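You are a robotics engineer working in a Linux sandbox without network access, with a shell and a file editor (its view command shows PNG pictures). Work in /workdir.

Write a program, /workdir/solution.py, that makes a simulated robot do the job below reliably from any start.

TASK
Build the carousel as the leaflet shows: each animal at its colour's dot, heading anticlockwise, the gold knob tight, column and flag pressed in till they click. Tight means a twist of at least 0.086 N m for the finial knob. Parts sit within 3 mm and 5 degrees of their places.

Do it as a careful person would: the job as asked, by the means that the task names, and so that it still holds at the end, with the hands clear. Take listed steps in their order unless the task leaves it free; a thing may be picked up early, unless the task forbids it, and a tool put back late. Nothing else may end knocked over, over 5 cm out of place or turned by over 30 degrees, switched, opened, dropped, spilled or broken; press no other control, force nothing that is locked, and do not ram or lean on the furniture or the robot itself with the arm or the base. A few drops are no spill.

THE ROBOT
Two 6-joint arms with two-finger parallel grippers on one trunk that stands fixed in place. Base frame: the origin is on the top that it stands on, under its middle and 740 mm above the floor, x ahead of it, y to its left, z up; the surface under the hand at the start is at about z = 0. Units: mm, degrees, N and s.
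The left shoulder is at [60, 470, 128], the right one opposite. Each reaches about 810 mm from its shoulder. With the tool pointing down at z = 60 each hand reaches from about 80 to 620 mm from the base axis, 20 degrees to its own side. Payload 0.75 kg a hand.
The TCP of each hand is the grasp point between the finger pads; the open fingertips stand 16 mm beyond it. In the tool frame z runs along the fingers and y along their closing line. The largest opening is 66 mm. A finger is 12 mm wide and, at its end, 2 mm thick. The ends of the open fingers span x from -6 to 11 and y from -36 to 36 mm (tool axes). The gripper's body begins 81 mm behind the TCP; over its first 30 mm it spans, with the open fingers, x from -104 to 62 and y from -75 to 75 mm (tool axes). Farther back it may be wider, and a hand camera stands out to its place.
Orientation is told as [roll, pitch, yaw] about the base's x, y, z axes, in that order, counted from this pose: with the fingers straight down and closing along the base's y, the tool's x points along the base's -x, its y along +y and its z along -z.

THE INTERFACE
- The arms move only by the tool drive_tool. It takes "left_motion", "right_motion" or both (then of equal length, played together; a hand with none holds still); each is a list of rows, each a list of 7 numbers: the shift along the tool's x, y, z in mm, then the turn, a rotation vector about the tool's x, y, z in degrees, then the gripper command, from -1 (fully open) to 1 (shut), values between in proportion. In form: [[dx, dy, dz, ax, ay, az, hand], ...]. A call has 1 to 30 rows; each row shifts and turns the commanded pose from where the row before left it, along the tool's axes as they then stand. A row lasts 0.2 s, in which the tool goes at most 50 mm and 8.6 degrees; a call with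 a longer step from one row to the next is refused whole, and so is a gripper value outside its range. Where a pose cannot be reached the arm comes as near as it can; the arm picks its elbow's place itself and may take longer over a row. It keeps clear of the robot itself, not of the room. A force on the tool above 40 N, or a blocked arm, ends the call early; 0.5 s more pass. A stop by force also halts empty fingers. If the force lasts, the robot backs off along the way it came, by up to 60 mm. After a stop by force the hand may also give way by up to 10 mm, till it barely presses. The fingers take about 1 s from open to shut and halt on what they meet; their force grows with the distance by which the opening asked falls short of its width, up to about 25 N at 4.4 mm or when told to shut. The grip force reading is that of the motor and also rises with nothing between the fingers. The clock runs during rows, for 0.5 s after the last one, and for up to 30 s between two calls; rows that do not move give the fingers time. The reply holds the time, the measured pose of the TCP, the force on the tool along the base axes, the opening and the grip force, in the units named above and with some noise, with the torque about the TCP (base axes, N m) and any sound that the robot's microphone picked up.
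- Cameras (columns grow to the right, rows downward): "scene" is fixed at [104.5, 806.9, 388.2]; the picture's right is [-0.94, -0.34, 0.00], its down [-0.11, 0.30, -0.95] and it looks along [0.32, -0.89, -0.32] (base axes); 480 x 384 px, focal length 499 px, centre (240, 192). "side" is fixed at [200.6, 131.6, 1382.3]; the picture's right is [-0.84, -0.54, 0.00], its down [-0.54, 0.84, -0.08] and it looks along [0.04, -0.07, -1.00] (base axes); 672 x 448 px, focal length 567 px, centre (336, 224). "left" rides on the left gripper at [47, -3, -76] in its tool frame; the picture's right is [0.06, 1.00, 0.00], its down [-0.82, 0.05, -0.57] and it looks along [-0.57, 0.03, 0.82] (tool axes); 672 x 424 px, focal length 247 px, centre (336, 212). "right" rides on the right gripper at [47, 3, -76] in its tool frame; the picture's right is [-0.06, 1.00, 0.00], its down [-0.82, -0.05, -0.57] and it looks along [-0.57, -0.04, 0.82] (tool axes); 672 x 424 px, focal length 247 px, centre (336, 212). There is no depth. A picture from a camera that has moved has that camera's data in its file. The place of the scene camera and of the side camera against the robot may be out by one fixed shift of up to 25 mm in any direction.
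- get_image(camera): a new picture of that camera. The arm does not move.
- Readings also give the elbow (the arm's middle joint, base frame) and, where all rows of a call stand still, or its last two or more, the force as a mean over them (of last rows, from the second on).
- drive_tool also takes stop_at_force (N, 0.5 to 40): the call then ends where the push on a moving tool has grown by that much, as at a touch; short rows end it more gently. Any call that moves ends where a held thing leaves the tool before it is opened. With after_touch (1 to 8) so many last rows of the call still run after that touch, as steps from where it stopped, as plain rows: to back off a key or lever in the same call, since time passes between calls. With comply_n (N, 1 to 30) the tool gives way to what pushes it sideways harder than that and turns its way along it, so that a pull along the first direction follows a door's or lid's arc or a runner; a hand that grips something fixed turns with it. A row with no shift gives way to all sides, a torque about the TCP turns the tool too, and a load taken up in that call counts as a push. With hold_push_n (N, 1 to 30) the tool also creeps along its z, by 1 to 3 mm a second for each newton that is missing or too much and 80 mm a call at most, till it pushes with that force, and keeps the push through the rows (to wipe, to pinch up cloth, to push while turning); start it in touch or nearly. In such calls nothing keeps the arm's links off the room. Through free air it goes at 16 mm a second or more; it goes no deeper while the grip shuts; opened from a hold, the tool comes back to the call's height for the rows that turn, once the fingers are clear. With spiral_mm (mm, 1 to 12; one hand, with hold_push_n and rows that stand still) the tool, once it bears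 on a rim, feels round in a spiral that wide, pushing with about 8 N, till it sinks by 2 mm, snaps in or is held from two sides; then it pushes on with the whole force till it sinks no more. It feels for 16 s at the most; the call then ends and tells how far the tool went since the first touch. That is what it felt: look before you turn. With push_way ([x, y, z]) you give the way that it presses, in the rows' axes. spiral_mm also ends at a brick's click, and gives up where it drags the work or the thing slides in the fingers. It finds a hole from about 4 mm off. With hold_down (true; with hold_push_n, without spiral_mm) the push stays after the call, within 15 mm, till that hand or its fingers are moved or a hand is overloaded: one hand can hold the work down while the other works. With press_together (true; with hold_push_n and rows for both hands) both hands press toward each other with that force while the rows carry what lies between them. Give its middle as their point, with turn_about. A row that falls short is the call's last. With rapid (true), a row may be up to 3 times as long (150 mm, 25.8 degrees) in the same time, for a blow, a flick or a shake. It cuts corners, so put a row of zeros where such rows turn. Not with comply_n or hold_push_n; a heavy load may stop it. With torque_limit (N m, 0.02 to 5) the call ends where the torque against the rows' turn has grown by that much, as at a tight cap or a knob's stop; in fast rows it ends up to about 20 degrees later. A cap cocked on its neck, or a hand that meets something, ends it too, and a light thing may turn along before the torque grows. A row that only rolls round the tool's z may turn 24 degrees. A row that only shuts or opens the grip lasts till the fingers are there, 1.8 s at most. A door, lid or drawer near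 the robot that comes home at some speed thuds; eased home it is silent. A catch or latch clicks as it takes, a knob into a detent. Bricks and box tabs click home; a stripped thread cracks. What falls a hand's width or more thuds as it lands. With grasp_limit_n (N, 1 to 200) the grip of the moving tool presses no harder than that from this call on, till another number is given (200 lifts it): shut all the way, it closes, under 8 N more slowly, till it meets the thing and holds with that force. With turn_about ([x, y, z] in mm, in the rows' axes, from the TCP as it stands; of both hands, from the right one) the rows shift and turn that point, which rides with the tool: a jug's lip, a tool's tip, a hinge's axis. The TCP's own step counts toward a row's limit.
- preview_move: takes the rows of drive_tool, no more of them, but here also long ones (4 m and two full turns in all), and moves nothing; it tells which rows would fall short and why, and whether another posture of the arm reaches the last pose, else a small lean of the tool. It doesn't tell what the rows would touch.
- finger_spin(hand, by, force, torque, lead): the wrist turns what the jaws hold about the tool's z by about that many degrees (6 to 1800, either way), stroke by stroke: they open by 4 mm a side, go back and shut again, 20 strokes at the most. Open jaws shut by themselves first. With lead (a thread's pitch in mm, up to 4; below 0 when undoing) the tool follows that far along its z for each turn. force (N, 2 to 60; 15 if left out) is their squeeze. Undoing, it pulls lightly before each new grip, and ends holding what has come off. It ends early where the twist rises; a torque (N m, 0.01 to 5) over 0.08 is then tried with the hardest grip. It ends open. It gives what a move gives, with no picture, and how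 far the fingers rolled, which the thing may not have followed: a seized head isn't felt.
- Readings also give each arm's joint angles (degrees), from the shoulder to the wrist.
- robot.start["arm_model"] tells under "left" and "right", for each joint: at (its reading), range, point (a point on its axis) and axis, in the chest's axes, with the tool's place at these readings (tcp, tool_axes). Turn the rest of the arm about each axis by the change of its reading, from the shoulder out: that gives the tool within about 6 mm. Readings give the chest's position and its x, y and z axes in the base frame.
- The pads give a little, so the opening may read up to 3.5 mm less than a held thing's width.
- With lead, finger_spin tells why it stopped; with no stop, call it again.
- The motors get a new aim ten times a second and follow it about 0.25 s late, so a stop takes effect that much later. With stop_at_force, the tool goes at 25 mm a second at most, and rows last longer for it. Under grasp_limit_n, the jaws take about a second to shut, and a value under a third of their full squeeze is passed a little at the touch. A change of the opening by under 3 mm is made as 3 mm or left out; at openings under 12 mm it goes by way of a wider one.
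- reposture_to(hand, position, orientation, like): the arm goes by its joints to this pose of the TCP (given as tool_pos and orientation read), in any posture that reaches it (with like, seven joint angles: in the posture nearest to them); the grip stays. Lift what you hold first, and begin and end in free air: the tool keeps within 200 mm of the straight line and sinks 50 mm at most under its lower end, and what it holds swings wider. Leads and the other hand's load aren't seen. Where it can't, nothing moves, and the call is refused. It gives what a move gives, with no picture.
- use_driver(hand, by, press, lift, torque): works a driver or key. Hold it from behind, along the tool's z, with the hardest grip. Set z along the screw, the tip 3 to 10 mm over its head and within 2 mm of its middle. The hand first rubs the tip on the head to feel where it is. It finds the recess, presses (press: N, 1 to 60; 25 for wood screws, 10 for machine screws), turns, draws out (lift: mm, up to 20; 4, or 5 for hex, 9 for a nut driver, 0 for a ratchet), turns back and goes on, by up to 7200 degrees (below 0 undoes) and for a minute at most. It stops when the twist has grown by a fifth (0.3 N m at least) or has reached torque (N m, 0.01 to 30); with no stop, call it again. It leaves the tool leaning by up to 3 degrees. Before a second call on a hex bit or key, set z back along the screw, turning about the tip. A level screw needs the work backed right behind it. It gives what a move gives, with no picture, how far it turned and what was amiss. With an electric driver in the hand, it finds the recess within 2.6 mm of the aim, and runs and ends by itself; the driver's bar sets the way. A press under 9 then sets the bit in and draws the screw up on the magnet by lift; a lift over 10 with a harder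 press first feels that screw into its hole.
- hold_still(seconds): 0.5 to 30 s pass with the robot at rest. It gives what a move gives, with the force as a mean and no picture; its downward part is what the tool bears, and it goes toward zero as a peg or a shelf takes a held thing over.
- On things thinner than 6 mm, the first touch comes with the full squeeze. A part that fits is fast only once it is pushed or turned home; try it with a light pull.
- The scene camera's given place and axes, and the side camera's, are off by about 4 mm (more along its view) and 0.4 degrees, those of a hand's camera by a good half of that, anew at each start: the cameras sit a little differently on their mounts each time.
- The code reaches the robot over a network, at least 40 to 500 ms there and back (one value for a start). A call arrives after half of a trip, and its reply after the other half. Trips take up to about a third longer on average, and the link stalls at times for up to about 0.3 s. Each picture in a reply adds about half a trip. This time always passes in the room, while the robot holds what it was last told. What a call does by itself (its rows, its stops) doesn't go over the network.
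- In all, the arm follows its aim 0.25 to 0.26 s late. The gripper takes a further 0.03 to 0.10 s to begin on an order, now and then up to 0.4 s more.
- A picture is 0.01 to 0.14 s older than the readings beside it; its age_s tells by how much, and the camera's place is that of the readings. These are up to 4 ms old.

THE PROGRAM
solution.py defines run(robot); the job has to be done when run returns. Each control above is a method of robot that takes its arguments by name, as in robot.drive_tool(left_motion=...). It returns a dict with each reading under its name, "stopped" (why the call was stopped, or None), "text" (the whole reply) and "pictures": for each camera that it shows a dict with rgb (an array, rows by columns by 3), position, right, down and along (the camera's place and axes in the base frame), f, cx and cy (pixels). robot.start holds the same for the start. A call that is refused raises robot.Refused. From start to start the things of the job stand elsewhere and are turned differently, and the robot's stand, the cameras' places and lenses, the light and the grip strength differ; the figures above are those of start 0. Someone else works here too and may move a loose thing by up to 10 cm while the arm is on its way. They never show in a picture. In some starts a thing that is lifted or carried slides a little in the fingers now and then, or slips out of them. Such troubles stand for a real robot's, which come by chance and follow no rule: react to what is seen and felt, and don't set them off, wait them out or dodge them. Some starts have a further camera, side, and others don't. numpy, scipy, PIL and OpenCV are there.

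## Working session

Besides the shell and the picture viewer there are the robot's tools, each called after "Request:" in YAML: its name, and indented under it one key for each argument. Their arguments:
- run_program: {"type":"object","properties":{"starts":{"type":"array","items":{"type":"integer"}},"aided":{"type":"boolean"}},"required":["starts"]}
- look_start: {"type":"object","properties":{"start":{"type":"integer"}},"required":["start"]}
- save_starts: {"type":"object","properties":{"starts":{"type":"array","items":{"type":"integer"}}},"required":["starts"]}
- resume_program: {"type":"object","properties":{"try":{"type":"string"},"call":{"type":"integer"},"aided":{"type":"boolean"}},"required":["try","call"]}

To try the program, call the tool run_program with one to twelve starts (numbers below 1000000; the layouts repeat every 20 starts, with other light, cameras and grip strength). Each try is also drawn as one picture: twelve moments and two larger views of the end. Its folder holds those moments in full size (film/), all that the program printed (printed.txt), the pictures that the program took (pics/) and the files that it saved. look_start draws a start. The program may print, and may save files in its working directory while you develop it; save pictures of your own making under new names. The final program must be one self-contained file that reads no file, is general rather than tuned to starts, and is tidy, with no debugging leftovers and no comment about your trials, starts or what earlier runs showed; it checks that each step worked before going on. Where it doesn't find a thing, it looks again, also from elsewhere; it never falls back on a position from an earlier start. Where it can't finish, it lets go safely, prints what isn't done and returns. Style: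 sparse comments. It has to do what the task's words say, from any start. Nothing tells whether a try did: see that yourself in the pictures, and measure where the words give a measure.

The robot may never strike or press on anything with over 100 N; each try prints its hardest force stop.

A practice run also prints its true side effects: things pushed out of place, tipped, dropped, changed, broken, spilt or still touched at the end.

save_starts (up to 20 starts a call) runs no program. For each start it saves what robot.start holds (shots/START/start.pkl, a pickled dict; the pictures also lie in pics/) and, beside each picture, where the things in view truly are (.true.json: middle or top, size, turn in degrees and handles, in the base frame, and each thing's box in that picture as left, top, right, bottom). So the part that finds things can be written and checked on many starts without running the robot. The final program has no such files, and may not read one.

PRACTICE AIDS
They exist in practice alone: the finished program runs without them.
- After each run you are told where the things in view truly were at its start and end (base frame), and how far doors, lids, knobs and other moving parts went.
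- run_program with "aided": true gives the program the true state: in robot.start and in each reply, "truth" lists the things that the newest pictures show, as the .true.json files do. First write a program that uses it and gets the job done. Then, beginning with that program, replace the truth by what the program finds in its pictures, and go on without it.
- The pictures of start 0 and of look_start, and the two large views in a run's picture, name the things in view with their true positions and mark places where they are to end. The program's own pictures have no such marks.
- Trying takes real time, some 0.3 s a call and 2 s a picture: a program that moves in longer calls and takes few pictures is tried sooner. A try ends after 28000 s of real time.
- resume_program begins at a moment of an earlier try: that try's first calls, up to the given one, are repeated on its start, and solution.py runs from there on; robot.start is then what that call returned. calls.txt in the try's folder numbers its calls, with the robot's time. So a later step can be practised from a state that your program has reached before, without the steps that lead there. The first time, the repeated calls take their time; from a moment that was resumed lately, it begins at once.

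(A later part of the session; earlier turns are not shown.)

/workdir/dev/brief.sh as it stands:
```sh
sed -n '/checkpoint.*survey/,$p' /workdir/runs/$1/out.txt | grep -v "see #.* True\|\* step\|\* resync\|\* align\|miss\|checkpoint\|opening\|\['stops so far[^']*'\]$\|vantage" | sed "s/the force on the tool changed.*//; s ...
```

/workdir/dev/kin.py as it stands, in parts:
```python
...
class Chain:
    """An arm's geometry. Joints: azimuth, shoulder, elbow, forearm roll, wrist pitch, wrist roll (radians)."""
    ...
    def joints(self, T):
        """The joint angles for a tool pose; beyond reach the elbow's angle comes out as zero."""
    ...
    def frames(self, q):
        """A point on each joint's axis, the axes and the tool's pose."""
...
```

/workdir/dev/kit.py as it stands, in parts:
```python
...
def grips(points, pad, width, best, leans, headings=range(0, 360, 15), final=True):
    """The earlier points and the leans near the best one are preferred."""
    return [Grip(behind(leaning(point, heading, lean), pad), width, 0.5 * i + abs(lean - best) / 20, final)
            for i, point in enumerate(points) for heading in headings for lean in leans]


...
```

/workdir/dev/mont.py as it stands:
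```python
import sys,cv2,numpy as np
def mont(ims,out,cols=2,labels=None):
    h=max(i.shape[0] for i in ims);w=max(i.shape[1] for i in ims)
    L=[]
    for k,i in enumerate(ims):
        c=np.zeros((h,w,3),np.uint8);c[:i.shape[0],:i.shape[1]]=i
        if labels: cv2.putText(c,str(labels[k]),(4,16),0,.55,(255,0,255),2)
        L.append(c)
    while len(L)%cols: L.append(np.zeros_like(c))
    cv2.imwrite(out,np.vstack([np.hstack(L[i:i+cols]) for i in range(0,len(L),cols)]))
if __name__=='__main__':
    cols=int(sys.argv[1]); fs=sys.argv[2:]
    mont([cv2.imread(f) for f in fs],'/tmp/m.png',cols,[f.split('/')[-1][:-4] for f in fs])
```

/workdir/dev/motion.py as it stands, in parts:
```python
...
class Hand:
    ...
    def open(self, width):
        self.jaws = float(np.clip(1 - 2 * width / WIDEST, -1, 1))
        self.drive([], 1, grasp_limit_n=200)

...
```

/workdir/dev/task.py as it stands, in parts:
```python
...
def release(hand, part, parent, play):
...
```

View /tmp/m.png

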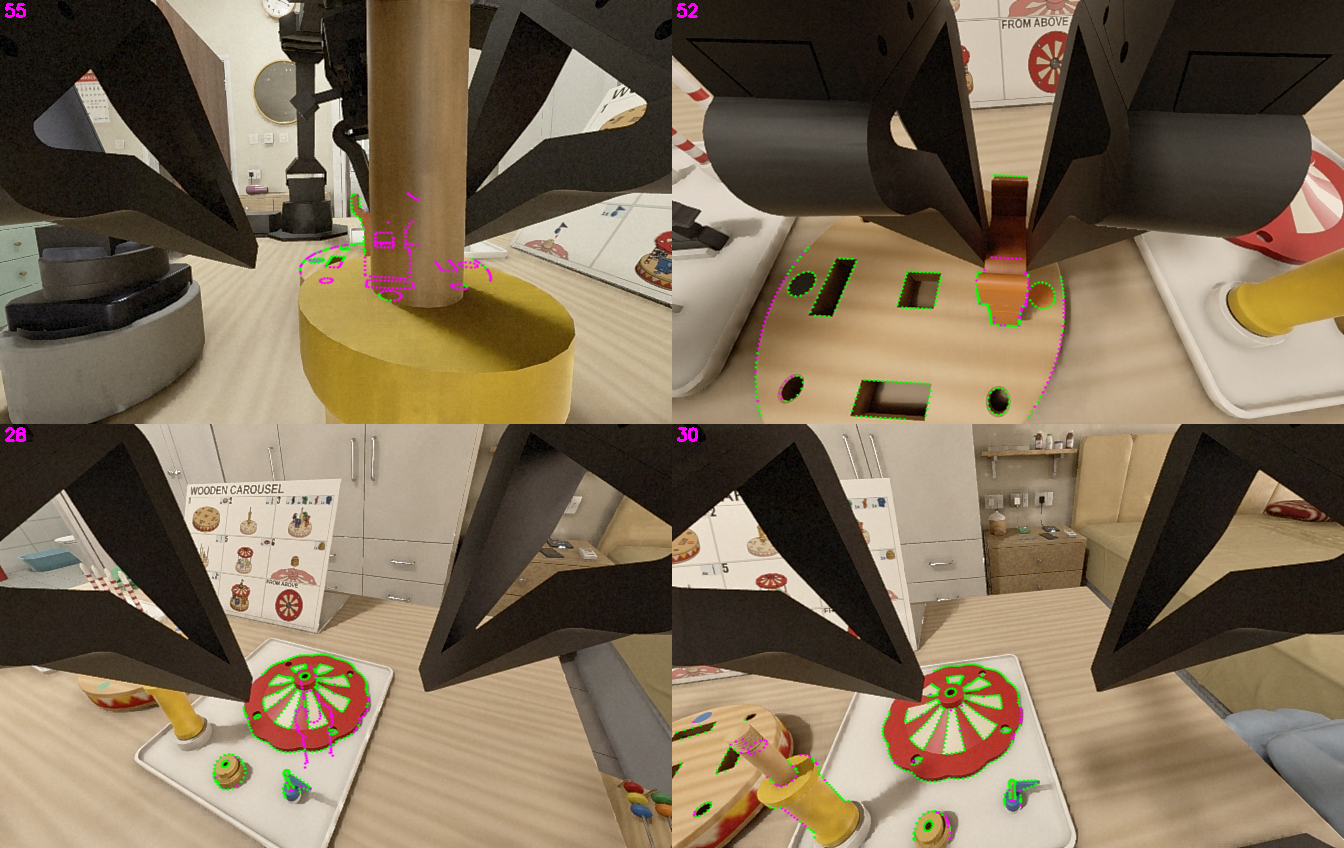

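```bash
cd /workdir/dev; export OMP_NUM_THREADS=1 OPENBLAS_NUM_THREADS=1
python3 - <<'E'
from off import *
D=pickle.load(open('../runs/011_start0/d.pkl','rb')); S=pickle.load(open('../shots/0/start.pkl','rb'))
ch=Chain(S['arm_model']['left'],np.array(S['chest position']))
for i in list(range(0,22))+list(range(40,54))+list(range(138,160)):
    c,r,F,M,j=D[i][2][0]; print(D[i][0],np.degrees(ch.joints(c)),'|',np.degrees(ch.joints(r)),'|',j[[0,1,3,4,5,6]])
E
```

```text
roll [-49.69   4.27  98.76  -0.22  46.33   0.56] | [-49.71   4.78  98.81  -0.27  46.51   0.53] | [ 49.7  -6.5 110.1   0.3  46.5  -0.5]
roll [-49.69   4.27  98.76  -0.22  46.33   0.68] | [-49.65   4.72  98.87  -0.31  46.41   0.6 ] | [ 49.7  -6.5 110.1   0.3  46.5  -0.6]
roll [-49.69   4.27  98.76  -0.22  46.33   0.8 ] | [-49.69   4.71  98.84  -0.22  46.45   0.42] | [ 49.7  -6.5 110.1   0.3  46.5  -0.6]
roll [-49.69   4.27  98.76  -0.22  46.33   0.92] | [-49.72   4.73  98.84  -0.19  46.43   0.37] | [ 49.6  -6.5 110.    0.3  46.5  -0.6]
roll [-49.69   4.27  98.76  -0.22  46.33   1.04] | [-49.68   4.7   98.82  -0.29  46.47   0.91] | [ 49.6  -6.5 110.    0.3  46.5  -1. ]
roll [-49.69   4.27  98.76  -0.22  46.33   1.16] | [-49.69   4.7   98.81  -0.22  46.49   0.94] | [ 49.6  -6.6 110.    0.3  46.5  -1. ]
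roll [-49.69   4.27  98.76  -0.22  46.33   1.28] | [-49.69   4.67  98.83  -0.22  46.51   0.94] | [ 49.6  -6.6 110.1   0.3  46.5  -1. ]
roll [-49.69   4.27  98.76  -0.22  46.33   1.4 ] | [-49.69   4.67  98.83  -0.22  46.51   0.94] | [ 49.6  -6.6 110.1   0.3  46.5  -1. ]
roll [-49.69   4.27  98.76  -0.22  46.33   1.52] | [-49.81   4.6   98.91   0.01  46.38   0.85] | [ 49.7  -6.6 110.1   0.1  46.5  -1.1]
roll [-49.69   4.27  98.76  -0.22  46.33   1.64] | [-49.78   4.6   98.88  -0.08  46.42   1.02] | [ 49.8  -6.6 110.1   0.   46.5  -1.1]
roll [-49.69   4.27  98.76  -0.22  46.33   1.76] | [-49.81   4.59  98.87   0.01  46.44   1.19] | [ 49.8  -6.6 110.1   0.   46.5  -1.3]
roll [-49.69   4.27  98.76  -0.22  46.33   1.88] | [-49.81   4.59  98.85   0.01  46.46   1.19] | [ 49.8  -6.7 110.1   0.   46.5  -1.3]
roll [-49.69   4.27  98.76  -0.22  46.33   2.  ] | [-49.81   4.59  98.85   0.01  46.46   1.19] | [ 49.8  -6.7 110.1   0.   46.5  -1.3]
roll [-49.69   4.27  98.76  -0.22  46.33   2.12] | [-49.84   4.56  98.82  -0.32  46.51   1.83] | [ 49.8  -6.7 110.1   0.4  46.5  -2. ]
roll [-49.69   4.27  98.76  -0.22  46.33   2.24] | [-49.76   4.5   98.91  -0.04  46.47   1.97] | [ 49.7  -6.7 110.1   0.1  46.5  -2.1]
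roll [-49.69   4.27  98.76  -0.22  46.33   2.36] | [-49.74   4.49  98.92  -0.04  46.47   1.98] | [ 49.7  -6.7 110.1   0.   46.5  -2.1]
roll [-49.69   4.27  98.76  -0.22  46.33   2.48] | [-49.75   4.47  98.97  -0.04  46.45   1.98] | [ 49.7  -6.7 110.2   0.   46.4  -2.1]
roll [-49.69   4.27  98.76  -0.22  46.33   2.6 ] | [-49.78   4.53  98.92  -0.37  46.44   2.61] | [ 49.7  -6.7 110.2   0.4  46.4  -2.7]
roll [-49.69   4.27  98.76  -0.22  46.33   2.72] | [-49.77   4.47  98.99  -0.38  46.32   2.62] | [ 49.7  -6.8 110.2   0.4  46.4  -2.7]
roll [-49.69   4.27  98.76  -0.22  46.33   2.84] | [-49.76   4.48  98.96  -0.39  46.34   2.64] | [ 49.7  -6.8 110.2   0.4  46.4  -2.7]
roll [-49.69   4.27  98.76  -0.22  46.33   2.72] | [-49.53   4.43  99.    -0.54  46.36   2.94] | [ 49.5  -6.8 110.2   0.6  46.4  -3.1]
roll [-49.69   4.27  98.76  -0.22  46.33   2.6 ] | [-49.51   4.42  98.97  -0.56  46.39   2.98] | [ 49.5  -6.8 110.2   0.6  46.4  -3.1]
pitch [-49.69   4.35  98.63  -0.22  46.54   0.44] | [-49.63   4.24  99.05  -0.27  46.21   0.85] | [ 49.6  -7.  110.3   0.4  46.3  -1.1]
pitch [-49.69   4.42  98.5   -0.22  46.75   0.44] | [-49.57   4.26  99.02  -0.44  46.52   0.85] | [ 49.6  -7.  110.2   0.4  46.5  -0.9]
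pitch [-49.69   4.49  98.37  -0.22  46.96   0.43] | [-49.56   4.27  98.95  -0.44  46.58   0.85] | [ 49.5  -7.  110.2   0.4  46.6  -0.9]
pitch [-49.69   4.56  98.24  -0.22  47.16   0.43] | [-49.57   4.23  98.95  -0.37  46.52   0.71] | [ 49.5  -7.  110.1   0.4  46.6  -0.8]
pitch [-49.69   4.64  98.11  -0.21  47.37   0.43] | [-49.52   4.26  98.88  -0.47  46.56   0.74] | [ 49.5  -7.  110.1   0.4  46.6  -0.7]
pitch [-49.69   4.71  97.98  -0.21  47.58   0.43] | [-49.65   4.22  98.69  -0.03  47.29   0.41] | [ 49.6  -7.  109.9   0.   47.3  -0.4]
pitch [-49.69   4.78  97.85  -0.21  47.79   0.43] | [-49.67   4.28  98.48  -0.29  47.64   0.4 ] | [ 49.7  -7.  109.7   0.3  47.6  -0.4]
pitch [-49.69   4.85  97.72  -0.21  47.99   0.42] | [-49.7    4.26  98.48  -0.27  47.56   0.35] | [ 49.6  -7.  109.7   0.4  47.7  -0.5]
pitch [-49.69   4.93  97.59  -0.21  48.2    0.42] | [-49.61   4.28  98.42  -0.46  47.61   0.56] | [ 49.6  -6.9 109.6   0.4  47.7  -0.5]
pitch [-49.7    5.    97.46  -0.2   48.41   0.42] | [-49.65   4.26  98.24  -0.09  48.1    0.37] | [ 49.6  -6.9 109.4   0.1  48.2  -0.4]
pitch [-49.7    5.08  97.33  -0.2   48.61   0.42] | [-49.7    4.29  98.15   0.    48.16   0.35] | [ 49.6  -6.9 109.4   0.1  48.2  -0.4]
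pitch [-49.7    5.15  97.2   -0.2   48.82   0.42] | [-49.64   4.45  97.76  -0.17  48.69   0.34] | [ 49.6  -6.8 109.    0.2  48.8  -0.4]
pitch [-49.7    5.22  97.07  -0.2   49.02   0.42] | [-49.65   4.48  97.65  -0.16  48.77   0.32] | [ 49.6  -6.7 108.9   0.2  48.8  -0.4]
pitch [-49.7    5.3   96.94  -0.2   49.23   0.41] | [-49.66   4.49  97.62  -0.15  48.79   0.31] | [ 49.6  -6.7 108.9   0.2  48.8  -0.4]
down [-49.69   3.84  97.05  -0.22  48.49   0.43] | [-49.7    3.85  96.99  -0.4   48.86   0.43] | [ 49.7  -7.4 108.2   0.3  48.8  -0.4]
down [-49.69   3.86  97.17  -0.22  48.33   0.43] | [-49.76   3.86  97.21  -0.23  48.43   0.27] | [ 49.7  -7.4 108.4   0.3  48.5  -0.4]
down [-49.69   3.89  97.3   -0.22  48.18   0.43] | [-49.76   3.84  97.28  -0.23  48.28   0.28] | [ 49.7  -7.4 108.5   0.3  48.4  -0.4]
down [-49.69   3.92  97.42  -0.22  48.03   0.43] | [-49.77   3.79  97.45  -0.22  48.06   0.26] | [ 49.7  -7.4 108.6   0.3  48.2  -0.4]
down [-49.69   3.95  97.54  -0.22  47.87   0.43] | [-49.77   3.83  97.43  -0.22  48.14   0.26] | [ 49.7  -7.4 108.7   0.3  48.2  -0.4]
down [-49.69   3.98  97.67  -0.22  47.72   0.43] | [-49.75   3.76  97.61  -0.24  47.92   0.29] | [ 49.7  -7.4 108.8   0.3  48.   -0.4]
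down [-49.69   4.01  97.79  -0.22  47.57   0.43] | [-49.74   3.77  97.69  -0.25  47.85   0.3 ] | [ 49.7  -7.4 108.9   0.3  47.9  -0.4]
down [-49.69   4.04  97.91  -0.22  47.41   0.43] | [-49.74   3.76  97.76  -0.24  47.58   0.3 ] | [ 49.7  -7.4 108.9   0.3  47.7  -0.4]
down [-49.69   4.08  98.04  -0.22  47.26   0.44] | [-49.76   3.82  97.94  -0.16  47.35   0.14] | [ 49.7  -7.4 109.2   0.3  47.4  -0.4]
down [-49.69   4.11  98.16  -0.22  47.1    0.44] | [-49.77   3.79  98.24  -0.16  47.07   0.14] | [ 49.7  -7.4 109.4   0.3  47.2  -0.4]
down [-49.69   4.14  98.28  -0.22  46.95   0.44] | [-49.77   3.81  98.3   -0.16  47.09   0.13] | [ 49.7  -7.4 109.5   0.3  47.1  -0.4]
down [-49.69   4.17  98.4   -0.22  46.8    0.44] | [-49.73   3.84  98.33  -0.18  47.03   0.18] | [ 49.7  -7.4 109.6   0.3  47.   -0.4]
down [-49.69   4.21  98.52  -0.22  46.64   0.44] | [-49.7    3.82  98.42  -0.21  46.76   0.23] | [ 49.7  -7.4 109.7   0.3  46.7  -0.4]
down [-49.69   4.24  98.64  -0.22  46.49   0.44] | [-49.69   3.8   98.68  -0.21  46.53   0.24] | [ 49.6  -7.4 109.9   0.3  46.6  -0.4]
down [-49.69   4.27  98.76  -0.22  46.33   0.44] | [-49.71   3.82  98.78  -0.2   46.5    0.21] | [ 49.6  -7.4 110.    0.3  46.5  -0.4]
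down [-49.69   4.31  98.88  -0.22  46.18   0.44] | [-49.71   3.8   98.87  -0.2   46.33   0.22] | [ 49.6  -7.4 110.1   0.3  46.4  -0.4]
down [-49.69   4.34  99.    -0.22  46.03   0.44] | [-49.68   3.9   98.98  -0.22  46.22   0.25] | [ 49.6  -7.4 110.3   0.3  46.2  -0.4]
down [-49.69   4.38  99.12  -0.23  45.87   0.44] | [-49.69   3.84  99.14  -0.22  46.02   0.25] | [ 49.6  -7.4 110.4   0.3  46.1  -0.4]
down [-49.69   4.41  99.24  -0.23  45.72   0.44] | [-49.69   3.9   99.08  -0.22  46.12   0.25] | [ 49.6  -7.4 110.4   0.3  46.1  -0.4]
down [-49.69   4.45  99.36  -0.23  45.56   0.44] | [-49.72   3.88  99.2   -0.19  45.92   0.2 ] | [ 49.6  -7.4 110.4   0.3  46.   -0.4]
down [-49.69   4.49  99.48  -0.23  45.41   0.45] | [-49.73   3.91  99.26  -0.19  45.73   0.19] | [ 49.6  -7.4 110.5   0.3  45.8  -0.4]
down [-49.69   4.52  99.59  -0.23  45.25   0.45] | [-49.71   3.9   99.52  -0.35  45.38   0.32] | [ 49.7  -7.4 110.8   0.3  45.4  -0.4]
```

```bash
cd /workdir/dev; export OMP_NUM_THREADS=1 OPENBLAS_NUM_THREADS=1; python3 - <<'E'
from off import *
import glob
S=pickle.load(open('../shots/0/start.pkl','rb')); ch={h:Chain(S['arm_model'][h],np.array(S['chest position'])) for h in('left','right')}
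for run in ['013_start0','013_start1','013_start7','009_start0']:
    C=pickle.load(open('../runs/%s/calls.pkl'%run,'rb')); last={}
    for n,h,c,q,F,M,ok in C:
        P,X,T=ch[h].frames(q); tau=(np.cross(X,T[:3,3]-P)/1000)@F+X@M
        if F[2]>11 and ok and h in last:
            l0,t0=last[h]; dl=(c-q)-l0; dt=tau-t0
            print(run,n,'F',F,'M',M,'dlag',np.degrees(dl),'dtau',dt,'k',np.round(-dt/dl))
        if F[2]<=11 or not ok: last[h]=(c-q,tau)
E
```

```text
013_start0 104 F [-1.3 -4.9 17.9] M [-0.29  0.16  0.01] dlag [ 0.01  1.63  1.36  0.23 -0.87 -0.34] dtau [-0.22 -9.46 -5.76  0.11 -0.65 -0.02] k [1599.  332.  242.  -28.  -43.   -3.]
013_start0 105 F [ -3.9 -10.   31.7] M [-0.41  0.25  0.07] dlag [ 0.15  3.62  1.88  0.04 -0.68 -0.27] dtau [ -0.08 -17.23  -9.77   0.29  -1.04  -0.05] k [  32.  273.  298. -385.  -88.  -10.]
013_start1 114 F [-4.1 -4.6 13.3] M [-0.42  0.05 -0.2 ] dlag [-0.05  1.93  0.74 -0.05 -0.85  1.54] dtau [ 1.7  -6.63 -2.34 -0.78  1.37 -0.27] k [2121.  197.  181. -899.   92.   10.]
013_start1 115 F [ -7.3 -10.   25.2] M [-0.52 -0.06 -0.28] dlag [-0.11  3.99  0.76  0.79 -1.39  1.73] dtau [  1.85 -12.93  -4.68  -1.82   2.85  -0.34] k [946. 186. 353. 132. 117.  11.]
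013_start1 116 F [ -7.  -15.2  31.3] M [-0.45 -0.07 -0.27] dlag [ 0.04  5.38  0.9   1.21 -1.59  1.8 ] dtau [  0.29 -16.16  -5.45  -2.23   4.15  -0.3 ] k [-437.  172.  348.  106.  150.   10.]
013_start7 101 F [-2.7  4.5 19.4] M [ 0.25  0.15 -0.03] dlag [-0.09  1.08  2.44  0.13 -2.22 -0.02] dtau [  0.23 -11.07  -8.05   0.05  -0.87   0.04] k [141. 586. 189. -22. -22. 115.]
009_start0 275 F [-2.  -2.6 13.3] M [-0.15  0.15  0.23] dlag [-0.05  0.26  0.15  0.91 -0.02 -0.87] dtau [ 0.45 -1.39 -1.18 -0.04 -0.41 -0.09] k [  495.   307.   457.     3. -1349.    -6.]
009_start0 331 F [-3.6 -0.4 12.1] M [0.24 0.15 0.11] dlag [-0.    0.16  0.34  0.01 -0.38 -0.15] dtau [-2.02 -4.96 -2.39  0.05  0.2   0.04] k [-24410.   1788.    399.   -415.     30.     14.]
009_start0 332 F [-3.2  3.5 14. ] M [0.28 0.   0.05] dlag [ 0.03  0.37  0.55 -0.39 -0.74 -0.33] dtau [-1.04 -5.77 -1.97  0.47  0.95  0.12] k [2074.  882.  205.   69.   73.   21.]
009_start0 333 F [-3.2  4.9 11.7] M [ 0.13  0.02 -0.05] dlag [ 0.02  0.68  0.39 -0.46 -0.6  -0.3 ] dtau [-0.84 -4.63 -1.    0.26  1.07  0.13] k [2057.  388.  149.   33.  102.   25.]
```

```bash
cd /workdir; ls -la dev | head -80; wc -l dev/{geom,kin,kit,world,motion,sight,plan,task,devlog,x8}.py
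```

```text
total 308
drwxr-xr-x 2 agent agent  4096 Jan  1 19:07 .
drwxr-xr-x 7 agent agent  4096 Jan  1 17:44 ..
-rw-r--r-- 1 agent agent   413 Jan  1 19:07 brief.sh
-rw-r--r-- 1 agent agent   332 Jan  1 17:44 build.py
-rw-r--r-- 1 agent agent   860 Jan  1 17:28 d1.py
-rw-r--r-- 1 agent agent   717 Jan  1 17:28 d2.py
-rw-r--r-- 1 agent agent  1191 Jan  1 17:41 d3.py
-rw-r--r-- 1 agent agent  4768 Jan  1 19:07 devlog.py
-rw-r--r-- 1 agent agent  2836 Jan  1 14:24 explore_base.py
-rw-r--r-- 1 agent agent   636 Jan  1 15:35 g1.py
-rw-r--r-- 1 agent agent   302 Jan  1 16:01 g2.py
-rw-r--r-- 1 agent agent   438 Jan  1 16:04 g3.py
-rw-r--r-- 1 agent agent   558 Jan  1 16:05 g4.py
-rw-r--r-- 1 agent agent  9025 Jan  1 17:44 geom.py
-rw-r--r-- 1 agent agent   739 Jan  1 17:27 k1.py
-rw-r--r-- 1 agent agent   412 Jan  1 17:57 k2.py
-rw-r--r-- 1 agent agent  1042 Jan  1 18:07 k3.py
-rw-r--r-- 1 agent agent   591 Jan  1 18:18 k4.py
-rw-r--r-- 1 agent agent   602 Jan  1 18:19 k5.py
-rw-r--r-- 1 agent agent   970 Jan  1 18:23 k6.py
-rw-r--r-- 1 agent agent   353 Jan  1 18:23 k7.py
-rw-r--r-- 1 agent agent   422 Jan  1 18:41 k8.py
-rw-r--r-- 1 agent agent  1140 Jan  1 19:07 k9.py
-rw-r--r-- 1 agent agent  2138 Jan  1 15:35 kin.py
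-rw-r--r-- 1 agent agent  2276 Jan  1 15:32 kin1.py
-rw-r--r-- 1 agent agent   680 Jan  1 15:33 kin2.py
-rw-r--r-- 1 agent agent  7730 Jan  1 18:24 kit.py
-rw-r--r-- 1 agent agent  5844 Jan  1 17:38 kit_v1.py
-rw-r--r-- 1 agent agent   630 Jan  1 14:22 mont.py
-rw-r--r-- 1 agent agent 14979 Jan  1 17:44 motion.py
-rw-r--r-- 1 agent agent 14118 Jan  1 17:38 motion_v1.py
-rw-r--r-- 1 agent agent  3431 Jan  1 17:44 off.py
-rw-r--r-- 1 agent agent   877 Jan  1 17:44 ov.py
-rw-r--r-- 1 agent agent  2629 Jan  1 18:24 p1.py
-rw-r--r-- 1 agent agent   663 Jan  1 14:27 pl1.py
-rw-r--r-- 1 agent agent  3159 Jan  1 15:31 pl2.py
-rw-r--r-- 1 agent agent  1662 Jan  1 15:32 pl3.py
-rw-r--r-- 1 agent agent  4150 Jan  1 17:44 plan.py
-rw-r--r-- 1 agent agent  4079 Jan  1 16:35 refine.py
-rw-r--r-- 1 agent agent  5002 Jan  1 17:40 sight.py
-rw-r--r-- 1 agent agent  4034 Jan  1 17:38 sight_v1.py
-rw-r--r-- 1 agent agent 14162 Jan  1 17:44 task.py
-rw-r--r-- 1 agent agent  4037 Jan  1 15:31 vis0.py
-rw-r--r-- 1 agent agent 15262 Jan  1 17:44 world.py
-rw-r--r-- 1 agent agent 15021 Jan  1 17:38 world_v1.py
-rw-r--r-- 1 agent agent  3056 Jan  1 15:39 x1.py
-rw-r--r-- 1 agent agent  3480 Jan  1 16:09 x2.py
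-rw-r--r-- 1 agent agent  1346 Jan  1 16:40 x3.py
-rw-r--r-- 1 agent agent   281 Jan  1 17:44 x4.py
-rw-r--r-- 1 agent agent  1077 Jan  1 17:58 x5.py
-rw-r--r-- 1 agent agent  1552 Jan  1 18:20 x6.py
-rw-r--r-- 1 agent agent  1180 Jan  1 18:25 x7.py
-rw-r--r-- 1 agent agent  4580 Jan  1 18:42 x8.py
-rw-r--r-- 1 agent agent   690 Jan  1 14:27 zoom.py
  248 dev/geom.py
   45 dev/kin.py
  156 dev/kit.py
  356 dev/world.py
  336 dev/motion.py
  106 dev/sight.py
   83 dev/plan.py
  340 dev/task.py
   77 dev/devlog.py
   85 dev/x8.py
 1832 total
```

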